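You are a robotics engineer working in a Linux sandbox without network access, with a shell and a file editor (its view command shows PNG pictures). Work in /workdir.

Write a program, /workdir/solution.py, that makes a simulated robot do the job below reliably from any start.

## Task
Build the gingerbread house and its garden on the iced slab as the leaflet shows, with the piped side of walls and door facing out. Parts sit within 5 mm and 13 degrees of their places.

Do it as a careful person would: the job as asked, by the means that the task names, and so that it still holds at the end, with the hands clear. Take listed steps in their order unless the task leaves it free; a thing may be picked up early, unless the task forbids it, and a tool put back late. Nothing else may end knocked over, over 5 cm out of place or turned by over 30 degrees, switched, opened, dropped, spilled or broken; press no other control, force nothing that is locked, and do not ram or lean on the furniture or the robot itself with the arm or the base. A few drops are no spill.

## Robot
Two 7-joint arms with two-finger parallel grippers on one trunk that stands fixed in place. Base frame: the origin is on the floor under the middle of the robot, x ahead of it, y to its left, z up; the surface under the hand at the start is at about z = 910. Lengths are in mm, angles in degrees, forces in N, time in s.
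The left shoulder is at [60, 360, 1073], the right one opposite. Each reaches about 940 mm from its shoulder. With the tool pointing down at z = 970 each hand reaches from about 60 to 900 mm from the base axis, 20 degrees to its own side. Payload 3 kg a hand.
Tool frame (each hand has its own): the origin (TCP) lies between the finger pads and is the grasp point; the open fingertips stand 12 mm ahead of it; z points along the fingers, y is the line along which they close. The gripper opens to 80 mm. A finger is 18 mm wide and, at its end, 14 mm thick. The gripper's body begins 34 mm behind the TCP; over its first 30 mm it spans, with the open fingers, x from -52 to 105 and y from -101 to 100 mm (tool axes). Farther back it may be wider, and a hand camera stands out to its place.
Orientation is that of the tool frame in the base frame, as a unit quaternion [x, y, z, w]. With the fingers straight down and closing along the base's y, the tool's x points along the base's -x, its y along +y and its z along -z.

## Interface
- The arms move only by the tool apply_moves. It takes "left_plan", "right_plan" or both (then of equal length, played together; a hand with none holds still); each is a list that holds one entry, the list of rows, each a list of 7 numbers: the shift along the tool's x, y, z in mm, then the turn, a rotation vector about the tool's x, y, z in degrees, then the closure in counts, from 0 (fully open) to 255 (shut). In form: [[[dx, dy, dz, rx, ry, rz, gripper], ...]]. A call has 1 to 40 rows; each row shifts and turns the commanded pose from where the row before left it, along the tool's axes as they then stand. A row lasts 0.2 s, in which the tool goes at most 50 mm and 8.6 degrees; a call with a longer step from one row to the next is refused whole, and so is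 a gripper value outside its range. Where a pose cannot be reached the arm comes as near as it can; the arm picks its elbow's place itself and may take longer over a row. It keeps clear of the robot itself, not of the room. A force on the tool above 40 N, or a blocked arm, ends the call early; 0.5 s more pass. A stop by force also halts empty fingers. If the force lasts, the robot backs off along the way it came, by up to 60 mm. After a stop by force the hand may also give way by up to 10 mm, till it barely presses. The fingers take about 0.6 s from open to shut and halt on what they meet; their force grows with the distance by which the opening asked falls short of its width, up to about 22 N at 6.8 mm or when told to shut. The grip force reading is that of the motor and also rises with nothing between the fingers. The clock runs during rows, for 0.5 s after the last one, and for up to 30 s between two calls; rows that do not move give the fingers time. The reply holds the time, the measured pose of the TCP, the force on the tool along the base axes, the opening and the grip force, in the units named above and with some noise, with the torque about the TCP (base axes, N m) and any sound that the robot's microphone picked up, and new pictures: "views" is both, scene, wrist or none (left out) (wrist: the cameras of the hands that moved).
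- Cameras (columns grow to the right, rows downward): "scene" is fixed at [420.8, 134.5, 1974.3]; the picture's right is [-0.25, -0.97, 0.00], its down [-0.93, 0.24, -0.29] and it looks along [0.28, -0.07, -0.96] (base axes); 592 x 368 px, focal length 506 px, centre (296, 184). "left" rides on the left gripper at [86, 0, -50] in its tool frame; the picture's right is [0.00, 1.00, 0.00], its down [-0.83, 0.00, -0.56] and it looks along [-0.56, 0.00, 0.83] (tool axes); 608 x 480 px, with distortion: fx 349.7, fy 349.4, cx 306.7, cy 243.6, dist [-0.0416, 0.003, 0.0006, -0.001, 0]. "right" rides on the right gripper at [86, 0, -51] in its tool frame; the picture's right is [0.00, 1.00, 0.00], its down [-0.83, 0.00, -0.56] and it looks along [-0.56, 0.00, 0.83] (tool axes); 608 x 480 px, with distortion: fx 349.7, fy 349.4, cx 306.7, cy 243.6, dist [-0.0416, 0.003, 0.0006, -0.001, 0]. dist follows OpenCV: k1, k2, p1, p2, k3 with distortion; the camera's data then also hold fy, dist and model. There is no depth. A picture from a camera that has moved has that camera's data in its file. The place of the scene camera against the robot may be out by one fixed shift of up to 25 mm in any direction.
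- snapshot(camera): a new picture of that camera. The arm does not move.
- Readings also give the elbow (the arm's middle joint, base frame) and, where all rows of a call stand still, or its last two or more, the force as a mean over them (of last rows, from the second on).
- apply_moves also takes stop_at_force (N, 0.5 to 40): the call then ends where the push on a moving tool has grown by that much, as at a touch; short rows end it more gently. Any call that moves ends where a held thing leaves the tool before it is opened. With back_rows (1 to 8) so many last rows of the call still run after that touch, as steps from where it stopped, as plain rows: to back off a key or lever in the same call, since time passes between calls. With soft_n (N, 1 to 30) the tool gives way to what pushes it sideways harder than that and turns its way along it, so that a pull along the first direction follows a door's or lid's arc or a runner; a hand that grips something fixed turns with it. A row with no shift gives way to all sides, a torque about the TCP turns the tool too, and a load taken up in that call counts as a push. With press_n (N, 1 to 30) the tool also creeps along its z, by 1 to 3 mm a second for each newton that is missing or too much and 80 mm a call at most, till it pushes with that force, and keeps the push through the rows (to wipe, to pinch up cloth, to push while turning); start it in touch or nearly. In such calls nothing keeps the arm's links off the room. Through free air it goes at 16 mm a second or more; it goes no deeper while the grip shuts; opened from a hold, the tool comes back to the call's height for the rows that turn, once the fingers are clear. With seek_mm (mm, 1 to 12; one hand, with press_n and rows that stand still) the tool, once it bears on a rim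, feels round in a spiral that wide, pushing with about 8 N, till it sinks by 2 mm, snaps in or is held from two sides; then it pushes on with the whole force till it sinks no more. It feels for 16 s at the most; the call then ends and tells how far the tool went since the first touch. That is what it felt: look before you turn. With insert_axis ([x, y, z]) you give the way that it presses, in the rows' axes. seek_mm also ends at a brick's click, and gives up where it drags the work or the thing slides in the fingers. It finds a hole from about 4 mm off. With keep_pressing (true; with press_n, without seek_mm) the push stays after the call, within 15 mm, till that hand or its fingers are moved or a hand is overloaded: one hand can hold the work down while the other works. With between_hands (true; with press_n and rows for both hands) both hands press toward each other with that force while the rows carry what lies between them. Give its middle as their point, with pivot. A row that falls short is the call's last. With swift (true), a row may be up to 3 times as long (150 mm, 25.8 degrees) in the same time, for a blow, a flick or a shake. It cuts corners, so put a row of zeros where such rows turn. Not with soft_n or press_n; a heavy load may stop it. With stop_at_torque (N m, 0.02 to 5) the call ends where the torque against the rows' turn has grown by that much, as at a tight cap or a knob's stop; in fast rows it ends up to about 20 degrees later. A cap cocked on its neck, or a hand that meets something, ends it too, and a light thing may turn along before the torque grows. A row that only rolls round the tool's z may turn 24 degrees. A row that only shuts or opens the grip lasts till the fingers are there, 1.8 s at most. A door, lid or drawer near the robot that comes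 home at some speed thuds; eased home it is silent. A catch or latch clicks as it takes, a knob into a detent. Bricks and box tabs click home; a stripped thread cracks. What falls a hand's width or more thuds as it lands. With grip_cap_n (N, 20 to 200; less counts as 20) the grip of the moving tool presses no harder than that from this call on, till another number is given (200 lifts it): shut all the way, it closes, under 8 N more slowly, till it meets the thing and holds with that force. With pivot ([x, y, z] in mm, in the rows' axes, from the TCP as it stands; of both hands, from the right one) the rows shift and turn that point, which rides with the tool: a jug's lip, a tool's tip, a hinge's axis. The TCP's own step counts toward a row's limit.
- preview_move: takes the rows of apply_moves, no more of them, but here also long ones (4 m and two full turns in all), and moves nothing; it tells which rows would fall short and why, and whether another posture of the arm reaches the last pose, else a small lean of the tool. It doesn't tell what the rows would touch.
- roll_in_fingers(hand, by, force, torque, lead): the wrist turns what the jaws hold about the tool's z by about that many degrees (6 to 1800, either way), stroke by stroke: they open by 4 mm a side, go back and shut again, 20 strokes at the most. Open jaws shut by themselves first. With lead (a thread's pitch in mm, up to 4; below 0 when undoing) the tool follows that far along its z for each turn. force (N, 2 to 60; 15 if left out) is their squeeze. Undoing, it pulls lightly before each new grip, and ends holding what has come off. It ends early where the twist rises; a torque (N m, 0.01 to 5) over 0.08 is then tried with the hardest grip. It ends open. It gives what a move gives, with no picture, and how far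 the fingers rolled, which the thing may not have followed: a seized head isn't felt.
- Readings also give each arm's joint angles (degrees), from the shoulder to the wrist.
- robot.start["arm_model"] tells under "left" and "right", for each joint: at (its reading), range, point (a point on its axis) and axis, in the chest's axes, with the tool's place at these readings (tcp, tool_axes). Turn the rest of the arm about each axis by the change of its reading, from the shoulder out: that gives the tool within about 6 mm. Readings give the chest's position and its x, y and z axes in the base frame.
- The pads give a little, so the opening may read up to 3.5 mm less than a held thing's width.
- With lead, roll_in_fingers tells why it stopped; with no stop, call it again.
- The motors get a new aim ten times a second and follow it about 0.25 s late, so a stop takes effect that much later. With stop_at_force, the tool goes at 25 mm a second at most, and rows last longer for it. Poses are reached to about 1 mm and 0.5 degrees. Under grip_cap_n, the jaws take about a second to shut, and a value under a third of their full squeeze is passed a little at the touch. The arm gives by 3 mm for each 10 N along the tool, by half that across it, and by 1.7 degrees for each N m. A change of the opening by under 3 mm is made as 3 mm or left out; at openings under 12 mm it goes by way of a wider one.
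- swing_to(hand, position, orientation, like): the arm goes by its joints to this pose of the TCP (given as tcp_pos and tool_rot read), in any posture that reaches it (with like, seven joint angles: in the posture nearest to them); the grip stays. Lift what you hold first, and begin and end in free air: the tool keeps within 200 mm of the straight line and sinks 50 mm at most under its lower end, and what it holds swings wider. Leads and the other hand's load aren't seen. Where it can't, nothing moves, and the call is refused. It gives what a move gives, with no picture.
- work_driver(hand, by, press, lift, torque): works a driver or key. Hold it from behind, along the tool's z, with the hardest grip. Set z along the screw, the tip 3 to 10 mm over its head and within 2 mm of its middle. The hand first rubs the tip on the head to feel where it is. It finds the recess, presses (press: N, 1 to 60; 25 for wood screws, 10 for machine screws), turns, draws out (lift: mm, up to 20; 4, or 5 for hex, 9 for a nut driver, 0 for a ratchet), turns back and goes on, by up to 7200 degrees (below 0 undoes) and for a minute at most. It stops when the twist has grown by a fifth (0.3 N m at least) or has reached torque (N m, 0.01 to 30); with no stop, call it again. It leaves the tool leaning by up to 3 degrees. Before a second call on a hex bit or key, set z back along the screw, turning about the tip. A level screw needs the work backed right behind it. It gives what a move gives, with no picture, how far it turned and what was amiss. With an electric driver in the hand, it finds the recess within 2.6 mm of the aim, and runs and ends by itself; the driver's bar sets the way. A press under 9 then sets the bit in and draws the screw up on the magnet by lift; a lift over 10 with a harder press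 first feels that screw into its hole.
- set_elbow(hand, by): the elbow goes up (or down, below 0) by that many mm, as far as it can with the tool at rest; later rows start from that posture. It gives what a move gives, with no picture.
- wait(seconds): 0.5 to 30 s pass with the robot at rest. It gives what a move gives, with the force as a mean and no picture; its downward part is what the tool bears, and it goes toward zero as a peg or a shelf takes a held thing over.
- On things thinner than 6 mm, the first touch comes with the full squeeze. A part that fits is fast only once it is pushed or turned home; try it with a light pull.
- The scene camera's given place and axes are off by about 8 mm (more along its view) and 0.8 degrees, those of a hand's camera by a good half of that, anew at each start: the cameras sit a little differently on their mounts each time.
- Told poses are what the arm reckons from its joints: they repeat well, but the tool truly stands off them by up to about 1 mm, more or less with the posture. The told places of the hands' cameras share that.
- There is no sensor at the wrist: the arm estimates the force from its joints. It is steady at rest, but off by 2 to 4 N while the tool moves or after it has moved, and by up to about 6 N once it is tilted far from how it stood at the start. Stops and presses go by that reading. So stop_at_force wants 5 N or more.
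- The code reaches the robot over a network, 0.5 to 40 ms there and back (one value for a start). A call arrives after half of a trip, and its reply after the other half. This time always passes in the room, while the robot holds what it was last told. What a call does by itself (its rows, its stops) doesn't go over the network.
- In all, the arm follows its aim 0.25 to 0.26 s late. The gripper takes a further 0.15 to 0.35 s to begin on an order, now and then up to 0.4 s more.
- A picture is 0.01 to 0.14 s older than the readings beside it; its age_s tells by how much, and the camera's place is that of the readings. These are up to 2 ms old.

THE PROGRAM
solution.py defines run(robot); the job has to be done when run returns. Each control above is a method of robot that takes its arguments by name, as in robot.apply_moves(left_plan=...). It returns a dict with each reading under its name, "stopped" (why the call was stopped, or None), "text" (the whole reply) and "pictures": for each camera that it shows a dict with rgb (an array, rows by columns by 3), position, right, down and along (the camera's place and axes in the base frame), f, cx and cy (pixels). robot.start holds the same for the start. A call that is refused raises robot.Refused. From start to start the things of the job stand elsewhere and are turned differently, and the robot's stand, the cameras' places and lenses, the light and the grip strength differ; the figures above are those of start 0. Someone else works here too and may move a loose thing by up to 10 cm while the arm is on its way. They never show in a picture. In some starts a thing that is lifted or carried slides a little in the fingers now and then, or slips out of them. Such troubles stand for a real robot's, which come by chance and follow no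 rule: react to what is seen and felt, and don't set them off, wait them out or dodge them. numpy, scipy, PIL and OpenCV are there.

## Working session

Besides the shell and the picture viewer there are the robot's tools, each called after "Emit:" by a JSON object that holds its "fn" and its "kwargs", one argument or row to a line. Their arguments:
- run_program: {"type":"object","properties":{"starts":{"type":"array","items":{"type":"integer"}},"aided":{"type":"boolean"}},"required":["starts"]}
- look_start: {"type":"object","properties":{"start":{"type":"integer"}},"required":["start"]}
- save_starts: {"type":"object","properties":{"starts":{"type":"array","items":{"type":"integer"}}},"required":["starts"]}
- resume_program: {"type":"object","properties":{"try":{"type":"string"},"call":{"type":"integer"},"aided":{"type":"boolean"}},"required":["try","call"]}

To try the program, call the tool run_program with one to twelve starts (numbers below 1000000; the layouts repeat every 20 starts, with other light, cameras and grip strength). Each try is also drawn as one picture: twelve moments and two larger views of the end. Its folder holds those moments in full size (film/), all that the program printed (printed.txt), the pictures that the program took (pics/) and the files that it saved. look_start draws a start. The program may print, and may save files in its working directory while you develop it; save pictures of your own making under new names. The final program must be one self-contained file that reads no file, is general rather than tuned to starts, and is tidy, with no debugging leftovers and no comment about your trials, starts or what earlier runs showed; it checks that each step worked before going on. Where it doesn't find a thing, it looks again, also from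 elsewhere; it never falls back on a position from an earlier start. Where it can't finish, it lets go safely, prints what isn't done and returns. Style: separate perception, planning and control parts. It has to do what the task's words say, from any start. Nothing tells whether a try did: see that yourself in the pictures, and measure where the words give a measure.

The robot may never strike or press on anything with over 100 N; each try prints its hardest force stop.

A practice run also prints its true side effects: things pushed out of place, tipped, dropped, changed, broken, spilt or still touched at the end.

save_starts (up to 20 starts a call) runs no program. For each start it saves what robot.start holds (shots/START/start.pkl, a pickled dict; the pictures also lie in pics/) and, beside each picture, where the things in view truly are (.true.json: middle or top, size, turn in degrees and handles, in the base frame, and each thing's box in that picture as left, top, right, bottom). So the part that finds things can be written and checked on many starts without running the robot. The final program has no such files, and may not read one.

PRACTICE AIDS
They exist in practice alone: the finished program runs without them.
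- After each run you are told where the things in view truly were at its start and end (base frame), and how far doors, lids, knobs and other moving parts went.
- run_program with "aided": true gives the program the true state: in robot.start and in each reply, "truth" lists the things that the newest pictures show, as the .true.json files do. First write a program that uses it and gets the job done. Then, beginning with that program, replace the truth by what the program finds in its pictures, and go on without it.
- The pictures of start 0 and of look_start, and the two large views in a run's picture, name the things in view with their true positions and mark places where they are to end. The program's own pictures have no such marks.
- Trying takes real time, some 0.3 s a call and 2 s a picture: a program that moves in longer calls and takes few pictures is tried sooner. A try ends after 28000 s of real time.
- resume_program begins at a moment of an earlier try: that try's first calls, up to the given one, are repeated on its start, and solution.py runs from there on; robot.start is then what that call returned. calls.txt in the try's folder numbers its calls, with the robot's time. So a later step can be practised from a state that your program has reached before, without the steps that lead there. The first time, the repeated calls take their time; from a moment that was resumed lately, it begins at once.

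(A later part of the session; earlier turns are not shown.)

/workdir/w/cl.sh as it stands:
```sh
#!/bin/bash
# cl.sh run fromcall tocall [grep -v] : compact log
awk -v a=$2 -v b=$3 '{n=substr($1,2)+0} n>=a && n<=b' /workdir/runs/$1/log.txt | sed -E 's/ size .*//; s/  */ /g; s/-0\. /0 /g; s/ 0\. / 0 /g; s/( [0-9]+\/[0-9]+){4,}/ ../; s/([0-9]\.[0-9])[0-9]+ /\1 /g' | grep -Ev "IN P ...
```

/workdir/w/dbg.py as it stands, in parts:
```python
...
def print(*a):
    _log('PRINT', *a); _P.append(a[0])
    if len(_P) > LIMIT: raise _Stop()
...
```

```bash
cd /workdir; W=300 w/cl.sh 036_start151 95 160 | head -60; awk '$1>=120 && $1<=161' runs/036_start151/moves.txt | sed -E 's/  */ /g' | cut -c1-220
```

```text
[95 79s] feel left short 0.7 [-0.2 -0.8 0.2]
[102 79s] holds left False (13, 0.5) 12.5 0.4
[110 79s] holds left True (13, 0.5) 11.8 1.0
[115 79s] holds left True (13,) 11.9 1.0
[122 80s] measured in hand [ 0.0 0.0 1.2 -0.8 0.9 1.96] belief-truth [-0.3 0.2 0.5 ]
[125 80s] measured in hand [-0.1 0.1 1.4 -0.9 1.2 1.8 ] belief-truth [-0.2 -0.0 0.59]
[128 80s] feel right short 0.6 [-0.5 1.5 -1.4]
[134 81s] holds right False (13, 0.5) 12.0 0.2
[142 81s] holds right True (13, 0.5) 11.5 1.3
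[147 81s] TEXT ['the left wrist leant on something, up to 19 N']
[148 81s] TEXT ['the left wrist leant on something, up to 11 N', 'stopped in row 7 (left hand): the arm was blocked; the commanded pose is now the measured one']
[150 81s] TEXT ['the left wrist leant on something, up to 4 N']
[151 81s] TEXT ['the left wrist leant on something, up to 5 N']
[152 81s] TEXT ['the left wrist leant on something, up to 5 N']
[152 81s] holds right True (13,) 11.6 1.3
[153 81s] TEXT ['the left wrist leant on something, up to 6 N']
[154 82s] TEXT ['the left wrist leant on something, up to 8 N']
[155 82s] TEXT ['the left wrist leant on something, up to 8 N']
[155 82s] feel right short 0.3 [-1.9 -0.2 -0.2]
[156 82s] TEXT ['the left wrist leant on something, up to 7 N']
[157 82s] TEXT ['the left wrist leant on something, up to 7 N']
[158 82s] TEXT ['the left wrist leant on something, up to 7 N']
[159 82s] TEXT ['the left wrist leant on something, up to 7 N']
[160 82s] TEXT ['the left wrist leant on something, up to 8 N']
[160 82s] PRINT Setback (ready the wafer roll): the left arm did not arrive (stopped in row 7 (left hand): the arm was blocked; the commanded pose is now the measured one).
[160 82s] ===== ready the wafer roll
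120 right 1 [ 0.07 -0.04 0.07 -0. -0. 0. ] [ 510.5 54.3 1193.7] [ 0.8 2.1 -0.8] 30.8 0.0 [ 50 -8 -10 122 52 35 -48] 
123 right 7 [-0.48 0.02 0.81 0.01 0.52 -0.06] [ 516.7 97.9 1154.3] [ 0.7 0.3 -0.6] 30.8 0.1 [ 51 0 -9 119 59 31 -54] 
126 right 1 [ 0.03 -0.06 -0.21 0. 0. -0. ] [ 516.7 97.7 1154.4] [ 0.6 0.3 -0.3] 30.8 0.0 [ 51 0 -9 119 59 31 -54] 
127 right 4 [ 0.22 0.22 -0.11 -0.02 -0.34 0.21] [ 520.2 115.2 1138.4] [ 1.1 2.2 -0.9] 30.8 0.1 [ 52 3 -8 117 64 28 -57] 
128 right 9 [ 0.1 -0.28 -0.49 -0. -0. -0.19] [ 526.5 141.1 1116.3] [-0.5 1.5 -1.4] 30.8 0.1 [ 52 8 -6 114 66 27 -59] 
129 right 1 [ 0.1 0.04 -0.09 -0. -0. -0. ] [ 526.4 141. 1116.3] [-0.6 1.4 -1.4] 12.0 0.5 [ 52 8 -6 114 66 27 -59] 
130 right 1 [ 0. 0. 0. -0. -0. -0.] [ 526.4 141. 1116.3] [-0.5 1.4 -1.4] 12.0 0.3 [ 52 8 -6 114 66 27 -59] 
131 right 1 [ 0. 0. 0. -0. -0. -0.] [ 526.4 141. 1116.3] [-0.4 1.4 -1.2] 12.0 0.6 [ 52 8 -6 114 66 27 -59] 
132 right 1 [ 0. 0. 0. -0. -0. -0.] [ 526.4 141. 1116.3] [-0.4 1.6 -1.5] 12.0 0.5 [ 52 8 -6 114 66 27 -59] 
133 right 1 [ 0. 0. 0. -0. -0. -0.] [ 526.4 141. 1116.3] [-0.6 1.4 -1.3] 12.0 0.0 [ 52 8 -6 114 66 27 -59] 
134 right 1 [ 0. 0. 0. -0. -0. -0.] [ 526.4 141. 1116.3] [-0.4 1.5 -1.4] 12.0 0.2 [ 52 8 -6 114 66 27 -59] 
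135 right 1 [ 0. 0. 0. -0. -0. -0.] [ 526.4 141. 1116.3] [-0.5 1.4 -1.3] 17.0 0.2 [ 52 8 -6 114 66 27 -59] 
136 right 1 [-0.05 0.05 0.08 -0. -0. -0. ] [ 526.4 141.1 1116.3] [-0.5 1.5 -1.5] 17.0 0.1 [ 52 8 -6 114 66 27 -59] 
137 right 1 [ 0.05 0.08 -0.02 -0. -0. -0. ] [ 526.3 141.1 1116.3] [-0.7 1.5 -1.2] 11.5 1.9 [ 52 8 -6 114 66 27 -59] 
138 right 1 [-0.05 -0.08 0.02 -0. -0. -0. ] [ 526.4 141.1 1116.3] [-1. 1.4 -1.4] 11.5 1.3 [ 52 8 -6 114 66 27 -59] 
139 right 1 [ 0. -0. 0. -0. -0. -0.] [ 526.4 141.1 1116.3] [-1.1 1.6 -1.3] 11.5 1.1 [ 52 8 -6 114 66 27 -59] 
140 right 1 [ 0. -0. 0. -0. -0. -0.] [ 526.4 141.1 1116.3] [-1.1 1.5 -1.4] 11.5 1.5 [ 52 8 -6 114 66 27 -59] 
141 right 1 [ 0. -0. 0. -0. -0. -0.] [ 526.4 141.1 1116.3] [-1.1 1.5 -1.3] 11.5 1.1 [ 52 8 -6 114 66 27 -59] 
142 right 1 [ 0. -0. 0. -0. -0. -0.] [ 526.4 141.1 1116.3] [-0.8 1.8 -1.4] 11.5 1.3 [ 52 8 -6 114 66 27 -59] 
143 left 1 [-0. 0. 0. -0. -0. 0.] [ 515.4 144.9 1083.7] [0.8 0.3 1.7] 17.6 0.2 [ 14 22 -16 121 85 124 -120] 
144 left 1 [-0. 0. 0. -0. -0. 0.] [ 515.4 144.9 1083.7] [0.7 0.4 1.6] 17.6 0.0 [ 14 22 -16 121 85 124 -120] 
145 left 1 [-0. 0. 0. -0. -0. 0.] [ 515.4 144.9 1083.7] [0.7 0.5 1.7] 30.6 0.1 [ 14 22 -16 121 85 124 -120] 
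146 left 1 [-0. 0. 0. -0. -0. 0.] [ 515.4 144.9 1083.7] [0.7 0.4 1.7] 30.6 0.0 [ 14 22 -16 121 85 124 -120] 
147 left 8 [ 0.2 -0.47 -0.09 -0.18 0.04 0.07] [ 537.8 197.4 1064.9] [-1.3 -1. 1.3] 30.6 0.0 [ 9 28 -17 115 82 129 -120] 
148 left 8 [0.45 0.35 8.94 0.12 0.05 0.1 ] [ 557.2 241.7 1048.5] [ 0.3 -0.8 1.1] 30.6 0.0 [ 5 34 -18 109 80 133 -121] stopped in row 7 (left hand): 
149 right 1 [ 0.02 0.01 0.14 -0. -0. -0. ] [ 526.4 141.1 1116.3] [ 0.2 2.3 -0.3] 11.6 0.7 [ 52 8 -6 114 66 27 -59] 
150 right 1 [-0.07 0.03 -0.06 -0. -0. -0. ] [ 526.4 141.1 1116.4] [ 0.4 2.3 -0.3] 11.6 1.1 [ 52 8 -6 114 66 27 -59] 
151 right 1 [ 0. -0. -0. -0. -0. -0.] [ 526.4 141.1 1116.4] [ 0.5 2.2 -0.3] 11.6 1.6 [ 52 8 -6 114 66 27 -59] 
152 right 1 [ 0. -0. -0. -0. -0. -0.] [ 526.4 141.1 1116.4] [ 0.3 2.2 -0.4] 11.6 1.3 [ 52 8 -6 114 66 27 -59] 
153 right 4 [ 0.49 0. -0.22 -0. -0. -0. ] [ 526.1 140.7 1146.2] [ 0.9 0.6 -1.2] 11.6 1.3 [ 52 6 -7 112 61 29 -54] 
154 right 19 [-0.3 -0.4 -0.2 0.24 -0.08 0.32] [430.4 -55.7 945.3] [-1.5 1. -0.7] 11.6 1.3 [ 48 -1 -8 140 0 40 -50] 
155 right 7 [-0.1 0.2 0.2 -0.16 0.32 -0.16] [429.8 -55.9 924.9] [-1.9 -0.2 -0.2] 11.6 1.1 [ 48 2 -8 141 0 38 -51] 
156 right 1 [ 0.2 0.1 -0.1 -0.24 -0.41 -0. ] [429.7 -56.1 925. ] [-1.5 1.4 -0.8] 17.6 0.1 [ 48 2 -8 141 1 38 -52] 
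157 right 1 [0. 0. 0. 0. 0. 0.] [429.7 -56.1 925. ] [-1.6 1.6 -0.8] 17.6 0.0 [ 48 2 -8 141 1 38 -52] 
158 right 1 [-0. 0.1 -0.1 0. 0. 0. ] [429.6 -56.1 925.1] [-1.6 1.7 -0.7] 30.6 0.1 [ 48 2 -8 141 1 38 -52] 
159 right 1 [0. 0. 0. 0. 0. 0.] [429.6 -56.1 925.1] [-1.7 1.7 -1. ] 30.6 0.1 [ 48 2 -8 141 1 38 -52] 
160 right 8 [ 0.42 -0.18 0.2 0. 0. 0. ] [430.2 -56.6 984.9] [-0.7 0.2 -1.3] 30.6 0.1 [ 47 -5 -8 138 0 47 -51] 
161 right 17 [ 0.66 0.89 0. 0.23 -0.26 -0. ] [ 406.9 -79.2 1023.7] [ 0.7 1.4 -0.6] 30.6 0.1 [ 42 -14 -3 142 -2 51 41] 
```

```bash
cd /workdir; W=330 w/cl.sh 036_start151 0 95 | head -40; ls runs/036_start151 | grep -v pkl
```

```text
[0 0s] DROPS {'door': 167, 'right roof panel': 159, 'wafer roll': 136, 'white tree': 185, 'green gumdrop': 215, 'right fence': 204, 'left stick': 65}
[0 0s] ===== look round
[25 46s] ===== find the wafer roll
[32 50s] recognise [15, 16, 17] wafer roll 0.8 .. [697.9 19.2 934.89] x [0 0.0 -1. ] z [ 1. 0.0 0 ] belief-truth [-0.0 0.2 0.89]
[32 50s] ===== find the red gumdrop
[38 52s] recognise [18, 19, 20] red gumdrop 0.9 .. [ 514.5 -250.9 920.41] x [ 0 0.0 -1. ] z [-0.9 0.1 0 ] 
[38 52s] ===== find the green gumdrop
[45 54s] recognise [21, 22, 23] green gumdrop 1.0 .. [ 575.8 -160.3 933.53] x [ 1. -0.0 0 ] z [0 0.0 1. ] 
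[45 54s] ===== find the yellow gumdrop
[51 56s] recognise [24, 25, 26] yellow gumdrop 0.8 .. [654.2 -13.6 920.09] x [-0.0 -0.0 -1. ] z [ 0.1 0.9 -0.02] 
[51 56s] ===== ready the wafer roll
[58 60s] recognise [27, 28, 29] wafer roll 0.8 .. [697.8 19.3 934.92] x [-0.0 0.0 -1. ] z [ 1. 0.0 0 ] belief-truth [-0.1 0.3 0.92]
[58 62s] plan wafer roll | right g1.5 c0.4 gap31 at[-7.5 0 56. ] z[0 0 -1.] | right g1.5 c0.6 gap31 at[-7.5 0 56. ] z[0 0 -1.]
[65 63s] feel right short 0.7 [0.3 0.4 0.6]
[71 63s] holds right True (13, 0.5) 12.4 1.0
[76 63s] holds right True (13,) 12.4 1.2
[77 63s] DROP at [674.5 -31.6 990.61]
[82 63s] holds right False (13,) 79.8 0.1
[82 63s] PRINT Setback (ready the wafer roll): forced drop.
[82 63s] ===== ready the wafer roll
[88 66s] recognise [31, 32, 33] wafer roll 0.7 .. [674.5 -25.0 925.58] x [-0.1 -0.0 -0.98] z [ 0.8 0.4 -0.17] belief-truth [-0.5 -0.0 -0.42]
[88 78s] plan wafer roll | left g3.8 c3.3 gap25 at[12.3 0 59.57] z[ 0.2 0.1 -0.97] | left g3.8 c4.4 gap31 at[12.3 0 59.57] z[-0.3 -0.8 0.31] | right g2.4 c4.4 gap31 at[-7.5 0 32. ] z[ 0.1 0.7 -0.65] | right g2.4 c0.6 gap31 at[-7.5 0 32. ] z[0 0 -1.]
[95 79s] feel left short 0.7 [-0.2 -0.8 0.2]
calls.txt
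film
film.png
log.txt
moves.txt
pics
printed.txt
solution.py
```

```bash
cd /workdir; W=300 w/cl.sh 036_start151 1440 1500 | head -30; awk '$1>=1455 && $1<=1490' runs/036_start151/moves.txt | sed -E 's/  */ /g' | cut -c1-200
```

```text
[1442 554s] TEXT ['left hand out of reach, approached as far as the arm can: row 2 (row 2: joint 5, 7 at its end (1 is at the shoulder); short by 5.0 mm and 2.0 degrees)']
[1442 554s] PRINT Setback (lowering the yellow gumdrop): the left arm did not arrive (out of reach).
[1444 555s] TEXT ['left hand out of reach, approached as far as the arm can: row 2 (row 2: joint 5, 6, 7 at its end (1 is at the shoulder); short by 5.0 mm and 2.0 degrees)']
[1444 555s] PRINT Setback (lowering the yellow gumdrop): the left arm did not arrive (out of reach).
[1449 555s] feel right short 0.9 [-3.5 1.1 0.4]
[1454 555s] PRINT Setback (set in the yellow gumdrop): it does not go in as it is held.
[1454 555s] ===== set in the yellow gumdrop
[1461 557s] recognise [377, 378, 379] yellow gumdrop 0.9 .. [ 576.9 -237.6 934.03] x [-0.7 0.6 -0.01] z [-0.0 -0.0 1. ] 
[1462 558s] TEXT ['left hand out of reach, approached as far as the arm can: row 2 (row 2: joint 5, 6, 7 at its end (1 is at the shoulder); short by 10.0 mm and 3.0 degrees)']
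[1464 558s] TEXT ['left hand out of reach, approached as far as the arm can: row 1 (row 1: joint 5, 6, 7 at its end (1 is at the shoulder); short by 5.0 mm and 2.0 degrees)']
[1464 558s] PRINT Setback (set in the yellow gumdrop): the left arm did not arrive (out of reach).
[1464 558s] ===== set in the yellow gumdrop
[1470 560s] recognise [380, 381, 382] yellow gumdrop 0.9 .. [ 577.0 -237.7 934.57] x [-0.7 0.7 0 ] z [-0.0 -0.0 1. ] 
[1471 560s] TEXT ['left hand out of reach, approached as far as the arm can: row 1 (row 1: joint 5, 6, 7 at its end (1 is at the shoulder); short by 5.0 mm and 2.0 degrees)']
[1473 561s] TEXT ['left hand out of reach, approached as far as the arm can: row 1 (row 1: joint 5, 6, 7 at its end (1 is at the shoulder); short by 5.0 mm and 2.0 degrees)']
[1473 561s] PRINT Setback (set in the yellow gumdrop): the left arm did not arrive (out of reach).
[1473 561s] PRINT FAILED set in the yellow gumdrop
[1473 561s] ===== push the slab back
[1473 561s] ===== check the house
[1474 561s] TEXT ['left hand out of reach, approached as far as the arm can: row 1 (row 1: joint 5, 6, 7 at its end (1 is at the shoulder); short by 5.0 mm and 2.0 degrees)']
[1474 561s] PRINT Setback (check the house): the left arm did not arrive (out of reach).
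[1474 561s] ===== check the house
[1475 561s] TEXT ['left hand out of reach, approached as far as the arm can: row 1 (row 1: joint 5, 6, 7 at its end (1 is at the shoulder); short by 5.0 mm and 2.0 degrees)']
[1475 561s] PRINT Setback (check the house): the left arm did not arrive (out of reach).
[1475 561s] ===== check the house
[1476 561s] TEXT ['left hand out of reach, approached as far as the arm can: row 1 (row 1: joint 5, 6, 7 at its end (1 is at the shoulder); short by 5.0 mm and 2.0 degrees)']
[1476 561s] PRINT Setback (check the house): the left arm did not arrive (out of reach).
[1476 561s] PRINT FAILED check the house
[1476 561s] END 2843.1
1455 right 27 [ 0.32 0.14 0.34 0.07 -0.08 0.13] [ 557.9 -225.9 1039.6] [-2.3 2.5 -1.9] 38.8 0.0 [ 18 -4 -3 128 -1 55 46] 
1456 right 1 [-0. -0. 0. 0. -0. 0.] [ 557.9 -225.9 1039.6] [-1.9 2.6 -1.8] 79.4 0.3 [ 18 -4 -3 128 -1 55 46] 
1458 right 17 [ 0.43 -0.27 0.24 -0.02 -0.34 0.41] [ 566.2 -256.8 1039.7] [-3.4 3.1 -1.5] 79.4 0.0 [ 18 -4 -7 128 1 55 -49] 
1460 right 13 [-0.04 0.37 -0.3 0.13 0.1 -0.41] [ 610.1 -228. 1037. ] [-3.5 2.1 -1. ] 79.4 0.1 [ 25 24 -14 88 3 97 -5] 
1462 left 12 [-96.74 -82.32 144.42 -14.58 -27.74 -37.15] [ 590.7 129.8 1033.5] [-2.3 -0.5 -3. ] 79.8 0.1 [ 29 16 -11 101 -165 -33 -208] out of reach
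1463 right 15 [0.8 0.8 0.2 0.11 0.11 0.11] [ 389.2 -499.2 1169.8] [-3.4 2.6 -0.9] 79.4 0.1 [ 10 -41 -25 138 -17 81 -6] 
1464 left 12 [-96.95 -82.78 143.23 -14.67 -27.64 -37.19] [ 590.3 129.5 1034.7] [-1.1 0.3 -3.1] 79.8 0.0 [ 30 16 -11 101 -165 -33 -207] out of reach
1465 right 15 [-0.01 0.71 -1.22 0.14 -0.23 -0.2 ] [ 558.2 -226. 1041.4] [-2.6 2. -2.7] 79.4 0.1 [ 19 -4 -4 128 -1 55 46] 
1467 right 17 [ 0.29 0.2 -0.43 -0.23 -0.19 0.16] [ 565.6 -256.9 1040.6] [-2.8 3.7 -0.9] 79.4 0.0 [ 19 -4 -8 128 1 55 -49] 
1469 right 13 [ 0.04 -0.05 -0.11 -0.2 -0.3 0.13] [ 609.8 -228.9 1037.1] [-3.1 1.4 -0.9] 79.4 0.1 [ 24 24 -12 89 3 96 -4] 
1471 left 12 [-97.23 -82.86 143.53 -14.58 -27.74 -37.15] [ 590.3 129.2 1034.4] [-1. -0.2 -4. ] 79.8 0.0 [ 30 16 -11 101 -165 -33 -208] out of reach
1472 right 15 [-1.2 -0.5 -0.6 0.11 0.46 -0. ] [ 391.2 -500.5 1170.6] [-2.8 3.5 -1.7] 79.4 0.1 [ 9 -40 -24 138 -16 81 -7] 
1473 left 12 [-98.04 -83.38 142.35 -14.18 -28.18 -36.88] [ 590. 128.3 1035.6] [-1.2 -0.1 -2.9] 79.8 0.0 [ 29 16 -11 101 -164 -33 -209] out of reach
1474 left 12 [-98.33 -83.14 141.35 -14.18 -28.18 -36.88] [ 590.3 128.1 1036.6] [-0.7 -0.4 -2.3] 79.8 0.1 [ 29 16 -11 101 -164 -33 -209] out of reach
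1475 left 12 [-98.98 -83.83 140.96 -13.82 -28.29 -37.03] [ 589.8 127.3 1037. ] [-1. -0.4 -3.4] 79.8 0.2 [ 29 16 -11 101 -163 -33 -209] out of reach
1476 left 12 [-98.53 -84.02 140.35 -13.93 -28.83 -37.07] [ 589.5 127.7 1037.6] [-1.9 0.7 -3.5] 79.8 0.1 [ 28 16 -10 102 -163 -33 -210] out of reach
```

```bash
cd /workdir; python - <<'E'
import re,glob,collections
for f in sorted(glob.glob('runs/0[23]*/moves.txt')):
    steps=[(int(re.match(r'\[(\d+)',l).group(1)),l.split('=====')[1].strip()) for l in open(f.replace('moves','log')) if '=====' in l]
    res=collections.OrderedDict()
    for l in open(f):
        m=re.findall(r'\[([^\]]*)\]',l)
        if len(m)<4: continue
        j=[int(x) for x in m[3].split()]
        if len(j)!=7: continue
        n=int(l.split()[0]);st=([s for c,s in steps if c<n] or ['?'])[-1]
        if j[5]<22 or abs(j[4])>100 or 'out of reach' in l:
            k=(st,l.split()[1][0]);o=res.get(k)
            if o is None or j[5]<o[1][5]: res[k]=(n,j,('OOR' if 'out of reach' in l else '') or (o[2] if o else ''))
            elif 'out of reach' in l: res[k]=(o[0],o[1],'OOR')
    for k,v in res.items(): print(f.split('/')[1],k,v)
E
```

```text
023_start122 ('ready the red gumdrop', 'r') (98, [142, -7, -150, 151, 8, -9, -12], '')
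023_start122 ('ready the yellow gumdrop', 'r') (138, [-20, 13, 22, 129, 79, 14, -104], '')
023_start131 ('ready the red gumdrop', 'r') (97, [1, -17, 8, 159, -87, 9, -77], '')
023_start131 ('ready the yellow gumdrop', 'r') (140, [-7, 17, 40, 128, 87, 0, -104], '')
023_start139 ('ready the green gumdrop', 'r') (94, [50, -4, -65, 161, -4, -10, -4], '')
024_start123 ('set in the plain gable', 'l') (120, [11, 71, 23, 25, 25, 70, -88], 'OOR')
024_start123 ('set in the right side wall', 'l') (323, [34, 59, -10, 34, 2, 73, 25], 'OOR')
024_start126 ('set in the chimney', 'l') (444, [107, -35, -77, 145, 22, 13, -84], '')
024_start126 ('set in the left roof panel', 'r') (594, [-5, 39, 19, 93, -58, 18, -123], '')
024_start128 ('set in the left roof panel', 'r') (465, [6, 32, 8, 103, -53, 13, -121], '')
027_start123 ('set in the wafer roll', 'r') (506, [-19, 26, 61, 118, -114, 53, 119], 'OOR')
027_start129 ('set in the left roof panel', 'r') (434, [-11, 18, 23, 118, -59, 12, -120], '')
027_start129 ('set in the wafer roll', 'l') (473, [14, -4, 1, 102, 0, 69, -117], 'OOR')
027_start134 ('set in the left roof panel', 'r') (472, [0, 28, 11, 108, -59, 10, -118], '')
027_start134 ('check all parts', 'l') (1007, [34, 10, 0, 135, -30, 20, 57], '')
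027_start136 ('ready the green gumdrop', 'r') (61, [11, 2, -8, 156, -10, -10, 10], '')
027_start136 ('set in the left roof panel', 'l') (592, [132, -57, -104, 119, 23, -6, -48], '')
027_start136 ('check all parts', 'l') (1108, [34, 9, -5, 137, -28, 19, 55], '')
028_start140 ('set in the left roof panel', 'r') (485, [5, 26, 7, 110, -63, 16, -104], '')
028_start143 ('push the slab back', 'l') (787, [80, 14, -40, 134, -11, 20, 50], '')
028_start149 ('set in the left roof panel', 'r') (435, [-5, 22, 16, 115, -60, 10, -118], '')
035_start130 ('push the slab back', 'l') (1355, [67, 12, -31, 134, -18, 21, 54], '')
035_start130 ('set in the left fence', 'r') (1727, [21, 1, 15, 129, 12, 20, -19], '')
035_start137 ('set in the door', 'r') (573, [19, 31, 42, 116, 65, 7, 78], '')
035_start137 ('set in the left roof panel', 'r') (1121, [8, 32, 4, 102, -51, 13, -121], '')
035_start137 ('check the house', 'l') (1594, [43, 3, -17, 112, 2, 56, -15], 'OOR')
035_start138 ('check all parts', 'r') (1706, [-80, -47, 123, 111, -9, 19, -104], '')
035_start145 ('ready the red gumdrop', 'r') (61, [24, 4, 1, 142, -95, 19, -58], 'OOR')
035_start145 ('set in the left roof panel', 'r') (699, [-8, 21, 22, 113, -59, 17, -114], '')
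035_start145 ('set in the green tree', 'r') (998, [35, 0, 4, 128, 8, 21, -12], '')
035_start145 ('check the house', 'l') (1232, [23, 2, 2, 114, 1, 54, -10], 'OOR')
036_start150 ('push the slab back', 'l') (1218, [103, 24, -64, 134, 20, 21, 27], '')
036_start151 ('ready the red gumdrop', 'r') (244, [-9, -18, 18, 159, -84, 6, -80], 'OOR')
036_start151 ('set in the red gumdrop', 'l') (1348, [16, 20, 4, 106, -158, -16, -210], 'OOR')
036_start151 ('set in the green gumdrop', 'l') (1423, [24, 15, -5, 104, -165, -29, -208], 'OOR')
036_start151 ('set in the yellow gumdrop', 'l') (1462, [29, 16, -11, 101, -165, -33, -208], 'OOR')
036_start151 ('check the house', 'l') (1474, [29, 16, -11, 101, -164, -33, -209], 'OOR')
036_start152 ('set in the wafer roll', 'r') (695, [65, 38, -47, 87, 164, -33, 32], 'OOR')
036_start152 ('push the slab back', 'l') (1091, [48, 10, -10, 135, -27, 21, 58], '')
036_start153 ('set in the left roof panel', 'l') (527, [108, -14, -89, 135, 26, 18, -19], '')
036_start153 ('push the slab back', 'l') (1108, [39, 8, -12, 138, -24, 18, 50], '')
```

```bash
cd /workdir; cat w/t14.py; cat w/mc.py; cat w/lib.py
```

```text
"offline planning over layouts"
from lib import *
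from cam import start,truth
class A: pass
def world_true(i):
    w=World();T={t['name']:t for t in truth(i)}
    def P(n,sh): t=T[n];return shift(*t['centre'])@turn(z=t['yaw']+90)@shift(*-sh.middle)
    w.slab.pose=P('iced cake slab',SLAB);w.backdrop.pose=w.slab.pose
    w.rack.pose=P('plain gable wall',GABLE);w.board.pose=P('gingerbread chimney',CHIMNEY)
    for p in w.parts:
        if p.home is not None: p.carrier,p.local=p.tray,p.home
    t=T['wafer roll'];w.parts[8].pose=shift(*t['centre'])@turn(z=t['yaw']+90)@turn(y=90)@shift(z=-56)
    for k,p in enumerate(w.parts[11:14]): p.carrier=w.board;p.local=shift(-70,30+55*k)
    arms=[]
    for s in('left','right'):
        a=A();a.side=s;st=start(i);a.shoulder=np.add(st["chest position"],st["arm_model"][s]["point"][0]);arms.append(a)
    return w,arms
def show(pl): return 'NONE' if pl is None else pl[0].arm.side[0]+('H' if len(pl)>2 else '')+f'{pl[0].grip.cost+pl[0].cost+pl[-1].cost:.1f}'
def plan(w,arms,p,target):
    src=source_of(w,p)
    g=all_grips(p,p.pose)
    return plan_transfer(arms,p.kind.grips,src,target,12) or plan_transfer(arms,g,src,target) or plan_handover(arms,g,src,target,apply(w.slab.pose,(-200,0,100)),HeightMap(w.scene()+[w.backdrop],22,TABLE+50))
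def drawn(w,arms,o):
    for tray,pt,reach in((w.slab,(42,0,0),765),(w.rack,(0,0,0),780)):
        oth=[x for x in w.scene(tray) if x.carrier is not tray]
        m=plan_draw(tray,arms[0].shoulder,pt,reach,oth);o.append(f'{m[:2]} r{footprint_room(tray,oth,m):.0f}');tray.pose=shift(*m)@tray.pose
if __name__=='__main__':
  for i in map(int,sys.argv[1:]):
    w,arms=world_true(i);t=time.time();o=[]
    wf=w.parts[8]
    c=apply(inverse(w.slab.pose)@wf.pose,wf.shape.corners)[:,:2]
    if ((c>[-330,-170])&(c<[120,170])).all(1).any():
        tr=plan(w,arms,wf,parking_for(arms,w,wf,wf.kind.rests[0],False));o.append('park '+show(tr))
        if tr: wf.pose=tr[-1].part
    drawn(w,arms,o)
    for p in w.parts:
        tr=plan(w,arms,p,seat_of(w,p));o.append(show(tr));p.carrier=w.slab;p.local=p.seat
    print(i,*o,f'{time.time()-t:.0f}s',flush=True)
"mc.py gen seed n : drops with MuJoCo -> drops/*.pkl ;  mc.py plan files : the recovery logic on them"
from t14 import *
import mujoco,os
def physics(w,part,vel=(0,0,0),spin=(0,0,0),T=2.5,push=None):
    assets=[];bodies=[]
    def geoms(t,pose):
        out=''
        for c,k in itertools.compress(t.shape.pieces,t.shape.solid):
            if c=='dark' or np.linalg.norm(apply(t.pose,k).mean(0)-part.middle)>420: continue
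            n=f'm{len(assets)}';assets.append(f'<mesh name="{n}" vertex="{" ".join(f"{x/1000:.6f}" for x in apply(pose,k).ravel())}"/>')
            out+=f'<geom type="mesh" mesh="{n}"/>'
        return out
    static=''.join(geoms(t,t.pose) for t in w.scene(part))
    if push:
        tool,move=push;fg=''
        for c,k in hand_shape(0).pieces[:4]:
            n=f'm{len(assets)}';assets.append(f'<mesh name="{n}" vertex="{" ".join(f"{x/1000:.6f}" for x in apply(tool,k).ravel())}"/>');fg+=f'<geom type="mesh" mesh="{n}"/>'
        static+=f'<body mocap="true">{fg}</body>'
    q=Rotation.from_matrix(part.pose[:3,:3]).as_quat()[[3,0,1,2]]
    xml=f'''<mujoco><option timestep="0.0005" cone="elliptic" integrator="implicitfast"/><default><geom friction="0.6 0.002 0.0003" condim="6" solref="0.004 0.7" density="900"/></default>
    <worldbody><geom type="plane" size="3 3 1" pos="0 0 0.91"/>{static}<body pos="{' '.join(map(str,part.pose[:3,3]/1000))}" quat="{' '.join(map(str,q))}"><freejoint/>{geoms(part,np.eye(4))}</body></worldbody><asset>{''.join(assets)}</asset></mujoco>'''
    m=mujoco.MjModel.from_xml_string(xml);d=mujoco.MjData(m);d.qvel[:3]=np.array(vel)/1000;d.qvel[3:]=spin
    if push:
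        n=int(np.linalg.norm(move)/.04)
        for k in range(n): d.mocap_pos[0]=move*k/n/1000;mujoco.mj_step(m,d)
        for k in range(500): d.mocap_pos[0]=(move-unit(move)*min(k/25,4)+UP*max(k-100,0)*.3)/1000;mujoco.mj_step(m,d,2)
    for k in range(int(T/.05)):
        mujoco.mj_step(m,d,100)
        if k>5 and np.abs(d.qvel).max()<.003: break
    P=shift(*d.qpos[:3]*1000);P[:3,:3]=Rotation.from_quat(d.qpos[[4,5,6,3]]).as_matrix();return P
def dump(w): return {t.name:(t.local,t.carrier.name if t.carrier else None) for t in [w.slab,w.rack,w.board,w.backdrop,*w.parts]}
def undump(d):
    w=World();names={t.name:t for t in [w.slab,w.rack,w.board,w.backdrop,*w.parts]}
    for n,(p,c) in d.items(): names[n].local,names[n].carrier=p,names.get(c)
    return w
def gen(i,n):
    rng=np.random.default_rng(i);w,arms=world_true(i);wf=w.parts[8]
    for p in w.parts[11:14]:
        p.forget()
        for _ in range(500):
            pose=settled(p,shift(rng.uniform(500,880),rng.uniform(-520,-60)+w.slab.middle[1],1000),[w.board])
            if clearance(p,pose,w.scene(p))>2.5 and clearance(p,pose,[t for t in w.scene(p) if t is not w.board])>15 and not in_slabs_way(w,apply(pose,p.shape.corners)) and pose[1,3]>-540: break
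        p.pose=pose
    if in_slabs_way(w,apply(wf.pose,wf.shape.corners)):
        wf.pose=shift(z=-1)@plan(w,arms,wf,parking_for(arms,w,wf,wf.kind.rests[0],True))[-1].part
    drawn(w,arms,[])
    for k,p in enumerate(w.parts):
        pl=plan(w,arms,p,seat_of(w,p))
        if pl and len(pl)==2:
            a,b=pl;home=p.carrier,p.local
            pts=np.vstack([hand_points(a.grip.width),apply(inverse(a.grip.pose),p.shape.cloud)])
            path=route(a.arm.shoulder,shift(z=HOVER)@a.tool,shift(*(p.stages[0]+HOVER*UP))@b.tool,pts,HeightMap(w.scene(p)+[w.backdrop],14,TABLE+50))
            s=np.r_[0,np.cumsum([stride(x,y) for x,y in itertools.pairwise(path)])]
            for j in range(n):
                m=min(np.searchsorted(s,rng.uniform(40,s[-1])),len(path)-2);v=unit((path[m+1]-path[m])[:3,3])*100
                p.carrier=None;p.pose=path[m]@inverse(a.grip.pose);h=p.middle
                p.pose=physics(w,p,v,rng.normal(0,.7,3))
                pickle.dump(dict(i=i,k=k,world=dump(w),start=h),open(f'drops/{i:02d}_{k:02d}_{j}.pkl','wb'))
        elif not pl: print('no plan',i,p.name)
        p.carrier=w.slab;p.local=p.seat
class Mock:
    def __getattr__(s,n): return lambda *a,**k: None
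def recover(f,verbose=False):
    d=pickle.load(open(f,'rb'));w=undump(d['world']);p=w.parts[d['k']];o=[];t=time.time()
    arms=[]
    for s in('left','right'):
        a=Mock();a.side=s;a.shoulder=np.array([60,360 if s=='left' else -360,1073.]);a.pose=np.eye(4);a.hand=Thing('hand',hand_shape(80),pose=np.eye(4));arms.append(a)
    b=Builder.__new__(Builder);b.slab=b.rack=Mock();b.world=w;b.rig=Mock();b.rig.arms=arms;b.rig.heights=lambda m:HeightMap(w.scene()+[w.backdrop],m,TABLE+50);b.rig.world=w
    b.finder=Mock();b.finder.world=w;b.finder.rig=b.rig;last={q:q.pose for q in w.parts}
    def locate(q):
        if not np.allclose(last[q],q.pose) and q.carrier is None:
            o.append(f'({q.name.split()[-1] if q is not p else ""}{(q.middle-apply(last[q],q.shape.middle))[:2].round().astype(int)})')
            q.pose=last[q]=physics(w,q)
        return [1]
    b.finder.locate=locate
    def set_in(s): o.append('in:'+show([s.source,*s.handover,s.target]));s.part.carrier,s.part.local=w.slab,s.part.seat
    def set_down(s,h): o.append('park:'+show([s.source,*s.handover,s.target]));s.part.carrier,s.part.local=None,h.part
    def shove(s,q,shots):
        pl=plan_shove(arms,w,q)
        if not pl: raise Setback('as it lies')
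        arm,tool,move,depth=pl;o.append(f'{"DRAG" if depth else "push"}{move[:2].round().astype(int)}');q.put_on(None)
        q.pose=shift(*move)@q.pose if depth else physics(w,q,push=(tool,move))
    def nudge(s,q): o.append('nudge');q.carrier,q.local=w.slab,q.seat
    Builder.shove,Builder.nudge=shove,nudge
    Carry.pick=Carry.put_back=lambda *a:None;Insertion.set_in=set_in;Carry.set_down=set_down
    where=apply(inverse(w.slab.pose),p.middle).round().astype(int);tilt=angle_between(p.pose[:3,2],UP),angle_between(p.pose[:3,0],UP)
    res='LOOP'
    for _ in range(2):
        try: b.install(p);res='ok';break
        except Setback as e:
            if 'as it lies' in str(e): res='STUCK';break
    print(res,os.path.basename(f)[:-4],p.name,where,f'z{tilt[0]:.0f} x{tilt[1]:.0f}',*o,f'{time.time()-t:.0f}s',flush=True)
if __name__=='__main__':
    if sys.argv[1]=='gen':
        os.makedirs('drops',exist_ok=True)
        for i in sys.argv[3:]: gen(int(i),int(sys.argv[2]))
    else:
        for f in sys.argv[2:]: recover(f if '/' in f else f'drops/{f}.pkl')
import glob,pickle,json,time,sys
src=''.join(open(f).read() for f in sorted(glob.glob('/workdir/src/[a-y]_*.py')))
import types
S=types.ModuleType('S');sys.modules['S']=S;exec(compile(src,'S','exec'),S.__dict__)
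globals().update({k:v for k,v in S.__dict__.items() if not k.startswith('__')})
np.set_printoptions(precision=2,suppress=True,linewidth=170)
def load(pat): return [pickle.load(open(f,'rb')) for f in sorted(glob.glob(pat))]
def mkshot(p,cam,gap=80):
    s=Shot(p,cam);s.hands=[Thing('hand',hand_shape(round(p.get('gap',gap))),pose=s.told@inverse(CAMERA_IN_TOOL))];return s
def draw(shot,unknowns,scale=2,crop=None,rot=True):
    im=cv2.resize(np.uint8(shot.rgb[:,:,::-1]),None,fx=scale,fy=scale,interpolation=cv2.INTER_CUBIC)
    for u in unknowns:
        for m in u.matches:
            if m.shot is not shot: continue
            for p,r in zip(shot.project(apply(u.thing.pose,m.local)),m.residuals()):
                cv2.circle(im,tuple(np.int32((p+.5)*scale-.5+.5)),1,(0,255,0) if abs(r)<.6 else (255,255,0) if abs(r)<1.2 else (255,0,255),-1)
    if crop is not None:
        c=np.int32(shot.project(crop[0])*scale);h=crop[1];im=cv2.copyMakeBorder(im,h,h,h,h,0);c=np.clip(c,0,[im.shape[1]-2*h,im.shape[0]-2*h]);im=im[c[1]:c[1]+2*h,c[0]:c[0]+2*h]
    return cv2.rotate(im,cv2.ROTATE_180) if rot else im
def tile(ims,cols,out):
    ims=list(ims)
    while len(ims)%cols: ims.append(np.zeros_like(ims[0]))
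    cv2.imwrite(out,np.vstack([np.hstack(ims[i:i+cols]) for i in range(0,len(ims),cols)]))
```

```bash
cd /workdir; grep -h "out of reach" runs/0[23]*/log.txt | sed -E 's/^\[[0-9]+ [0-9]+s\] *//; s/[0-9]+\.[0-9]+/N/g; s/row [0-9]+/row R/g' | cut -c1-210 | sort | uniq -c | sort -rn | head -20; cat w/sub.py; cp -r src src_ctx13; grep -n "gumdrop" shots/11/pics/*scene*.true.json | head -3; ls shots | head -30; cat w/cam.py | head -30
```

```text
     13 TEXT ['left hand out of reach, approached as far as the arm can: row R (row R: joint 7 at its end (1 is at the shoulder); short by N mm and N degrees)']
      8 TEXT ['right hand out of reach, approached as far as the arm can: row R (row R: joint 7 at its end (1 is at the shoulder); short by N mm and N degrees)']
      8 TEXT ['left hand out of reach, approached as far as the arm can: row R (row R: the arm is stretched; short by N mm and N degrees)']
      8 TEXT ['left hand out of reach, approached as far as the arm can: row R (row R: joint 5, 6, 7 at its end (1 is at the shoulder); short by N mm and N degrees)']
      7 TEXT ['right hand out of reach, approached as far as the arm can: row R (row R: joint 5, 6 at its end (1 is at the shoulder); short by N mm and N degrees)']
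      7 TEXT ['left hand out of reach, approached as far as the arm can: row R (row R: joint 5, 7 at its end (1 is at the shoulder); short by N mm and N degrees)']
      6 TEXT ['left hand out of reach, approached as far as the arm can: row R (row R: the arm would meet the other arm; short by N mm and N degrees)']
      5 PRINT Setback (lowering the red gumdrop): the left arm did not arrive (out of reach).
      4 PRINT Setback (set in the wafer roll): the left arm did not arrive (out of reach).
      4 PRINT Setback (ready the red gumdrop): the right arm did not arrive (out of reach).
      3 TEXT ['right hand out of reach, approached as far as the arm can: row R (row R: joint 5, 7 at its end (1 is at the shoulder); short by N mm and N degrees)']
      3 PRINT Setback (check the house): the left arm did not arrive (out of reach).
      2 PRINT Setback (set in the yellow gumdrop): the left arm did not arrive (out of reach).
      2 PRINT Setback (set in the green gumdrop): the left arm did not arrive (out of reach).
      2 PRINT Setback (lowering the yellow gumdrop): the left arm did not arrive (out of reach).
      2 PRINT Setback (lowering the wafer roll): the right arm did not arrive (out of reach).
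      2 PRINT Setback (lowering the right side wall): the left arm did not arrive (out of reach).
      2 PRINT Setback (lowering the plain gable): the left arm did not arrive (out of reach).
      2 PRINT Setback (lowering the green gumdrop): the left arm did not arrive (out of reach).
      1 TEXT ['right hand out of reach, approached as far as the arm can: row R (row R: joint 7 at its end (1 is at the shoulder); short by N mm and N degrees)', 'the left wrist leant on something, up to 5 N']
def sub(f,a,b):
    f='/workdir/src/'+f;s=open(f).read(); assert s.count(a)==1,(f,a,s.count(a)); open(f,'w').write(s.replace(a,b))
def between(f,a,b,new):
    f='/workdir/src/'+f;s=open(f).read(); assert s.count(a)==1,(f,a,s.count(a)); i=s.index(a);j=s.index(b,i+1) if b else len(s); open(f,'w').write(s[:i]+new+s[j:])
0
1
10
11
12
13
14
15
16
17
18
19
2
20
21
22
23
24
25
26
27
28
29
3
30
31
32
33
34
35
import numpy as np, cv2, pickle, json
def ray(p,uv):
    uv=np.asarray(uv,float).reshape(-1,1,2)
    K=np.array([[p['f'],0,p['cx']],[0,p.get('fy',p['f']),p['cy']],[0,0,1]])
    n=cv2.undistortPoints(uv,K,np.asarray(p.get('dist',np.zeros(5)),float)).reshape(-1,2)
    return n[:,:1]*np.array(p['right'])+n[:,1:]*np.array(p['down'])+np.array(p['along'])
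def onz(p,uv,z):
    r=ray(p,uv); o=np.array(p['position'])
    return o+r*((z-o[2])/r[:,2:])
def proj(p,X):
    X=np.asarray(X,float).reshape(-1,3)-np.array(p['position'])
    x=X@np.array(p['right']);y=X@np.array(p['down']);z=X@np.array(p['along'])
    x=x/z;y=y/z
    k1,k2,p1,p2,k3=p.get('dist',np.zeros(5))
    r2=x*x+y*y; g=1+k1*r2+k2*r2*r2+k3*r2**3
    xd=x*g+2*p1*x*y+p2*(r2+2*x*x); yd=y*g+p1*(r2+2*y*y)+2*p2*x*y
    return np.c_[xd*p['f']+p['cx'],yd*p.get('fy',p['f'])+p['cy']]
def start(i): return pickle.load(open(f'/workdir/shots/{i}/start.pkl','rb'))
def truth(i):
    T={}
    for c in ('scene','left','right'):
        for t in json.load(open(f'/workdir/shots/{i}/pics/000_{c}.true.json'))['things']:
            T[(t['name'],tuple(t['centre']))]=t
    return list(T.values())
def rect(p,o,ex,ey,w,h,s):
    "picture of the plane o + a*ex + b*ey; a in w range -> columns, b in h range -> rows (top = max)"
    a=np.arange(w[0],w[1],1/s);b=np.arange(h[1],h[0],-1/s)
    A,B=np.meshgrid(a,b)
    X=np.array(o)+A[...,None]*np.array(ex)+B[...,None]*np.array(ey)
    uv=proj(p,X).reshape(*A.shape,2).astype('f4')
```

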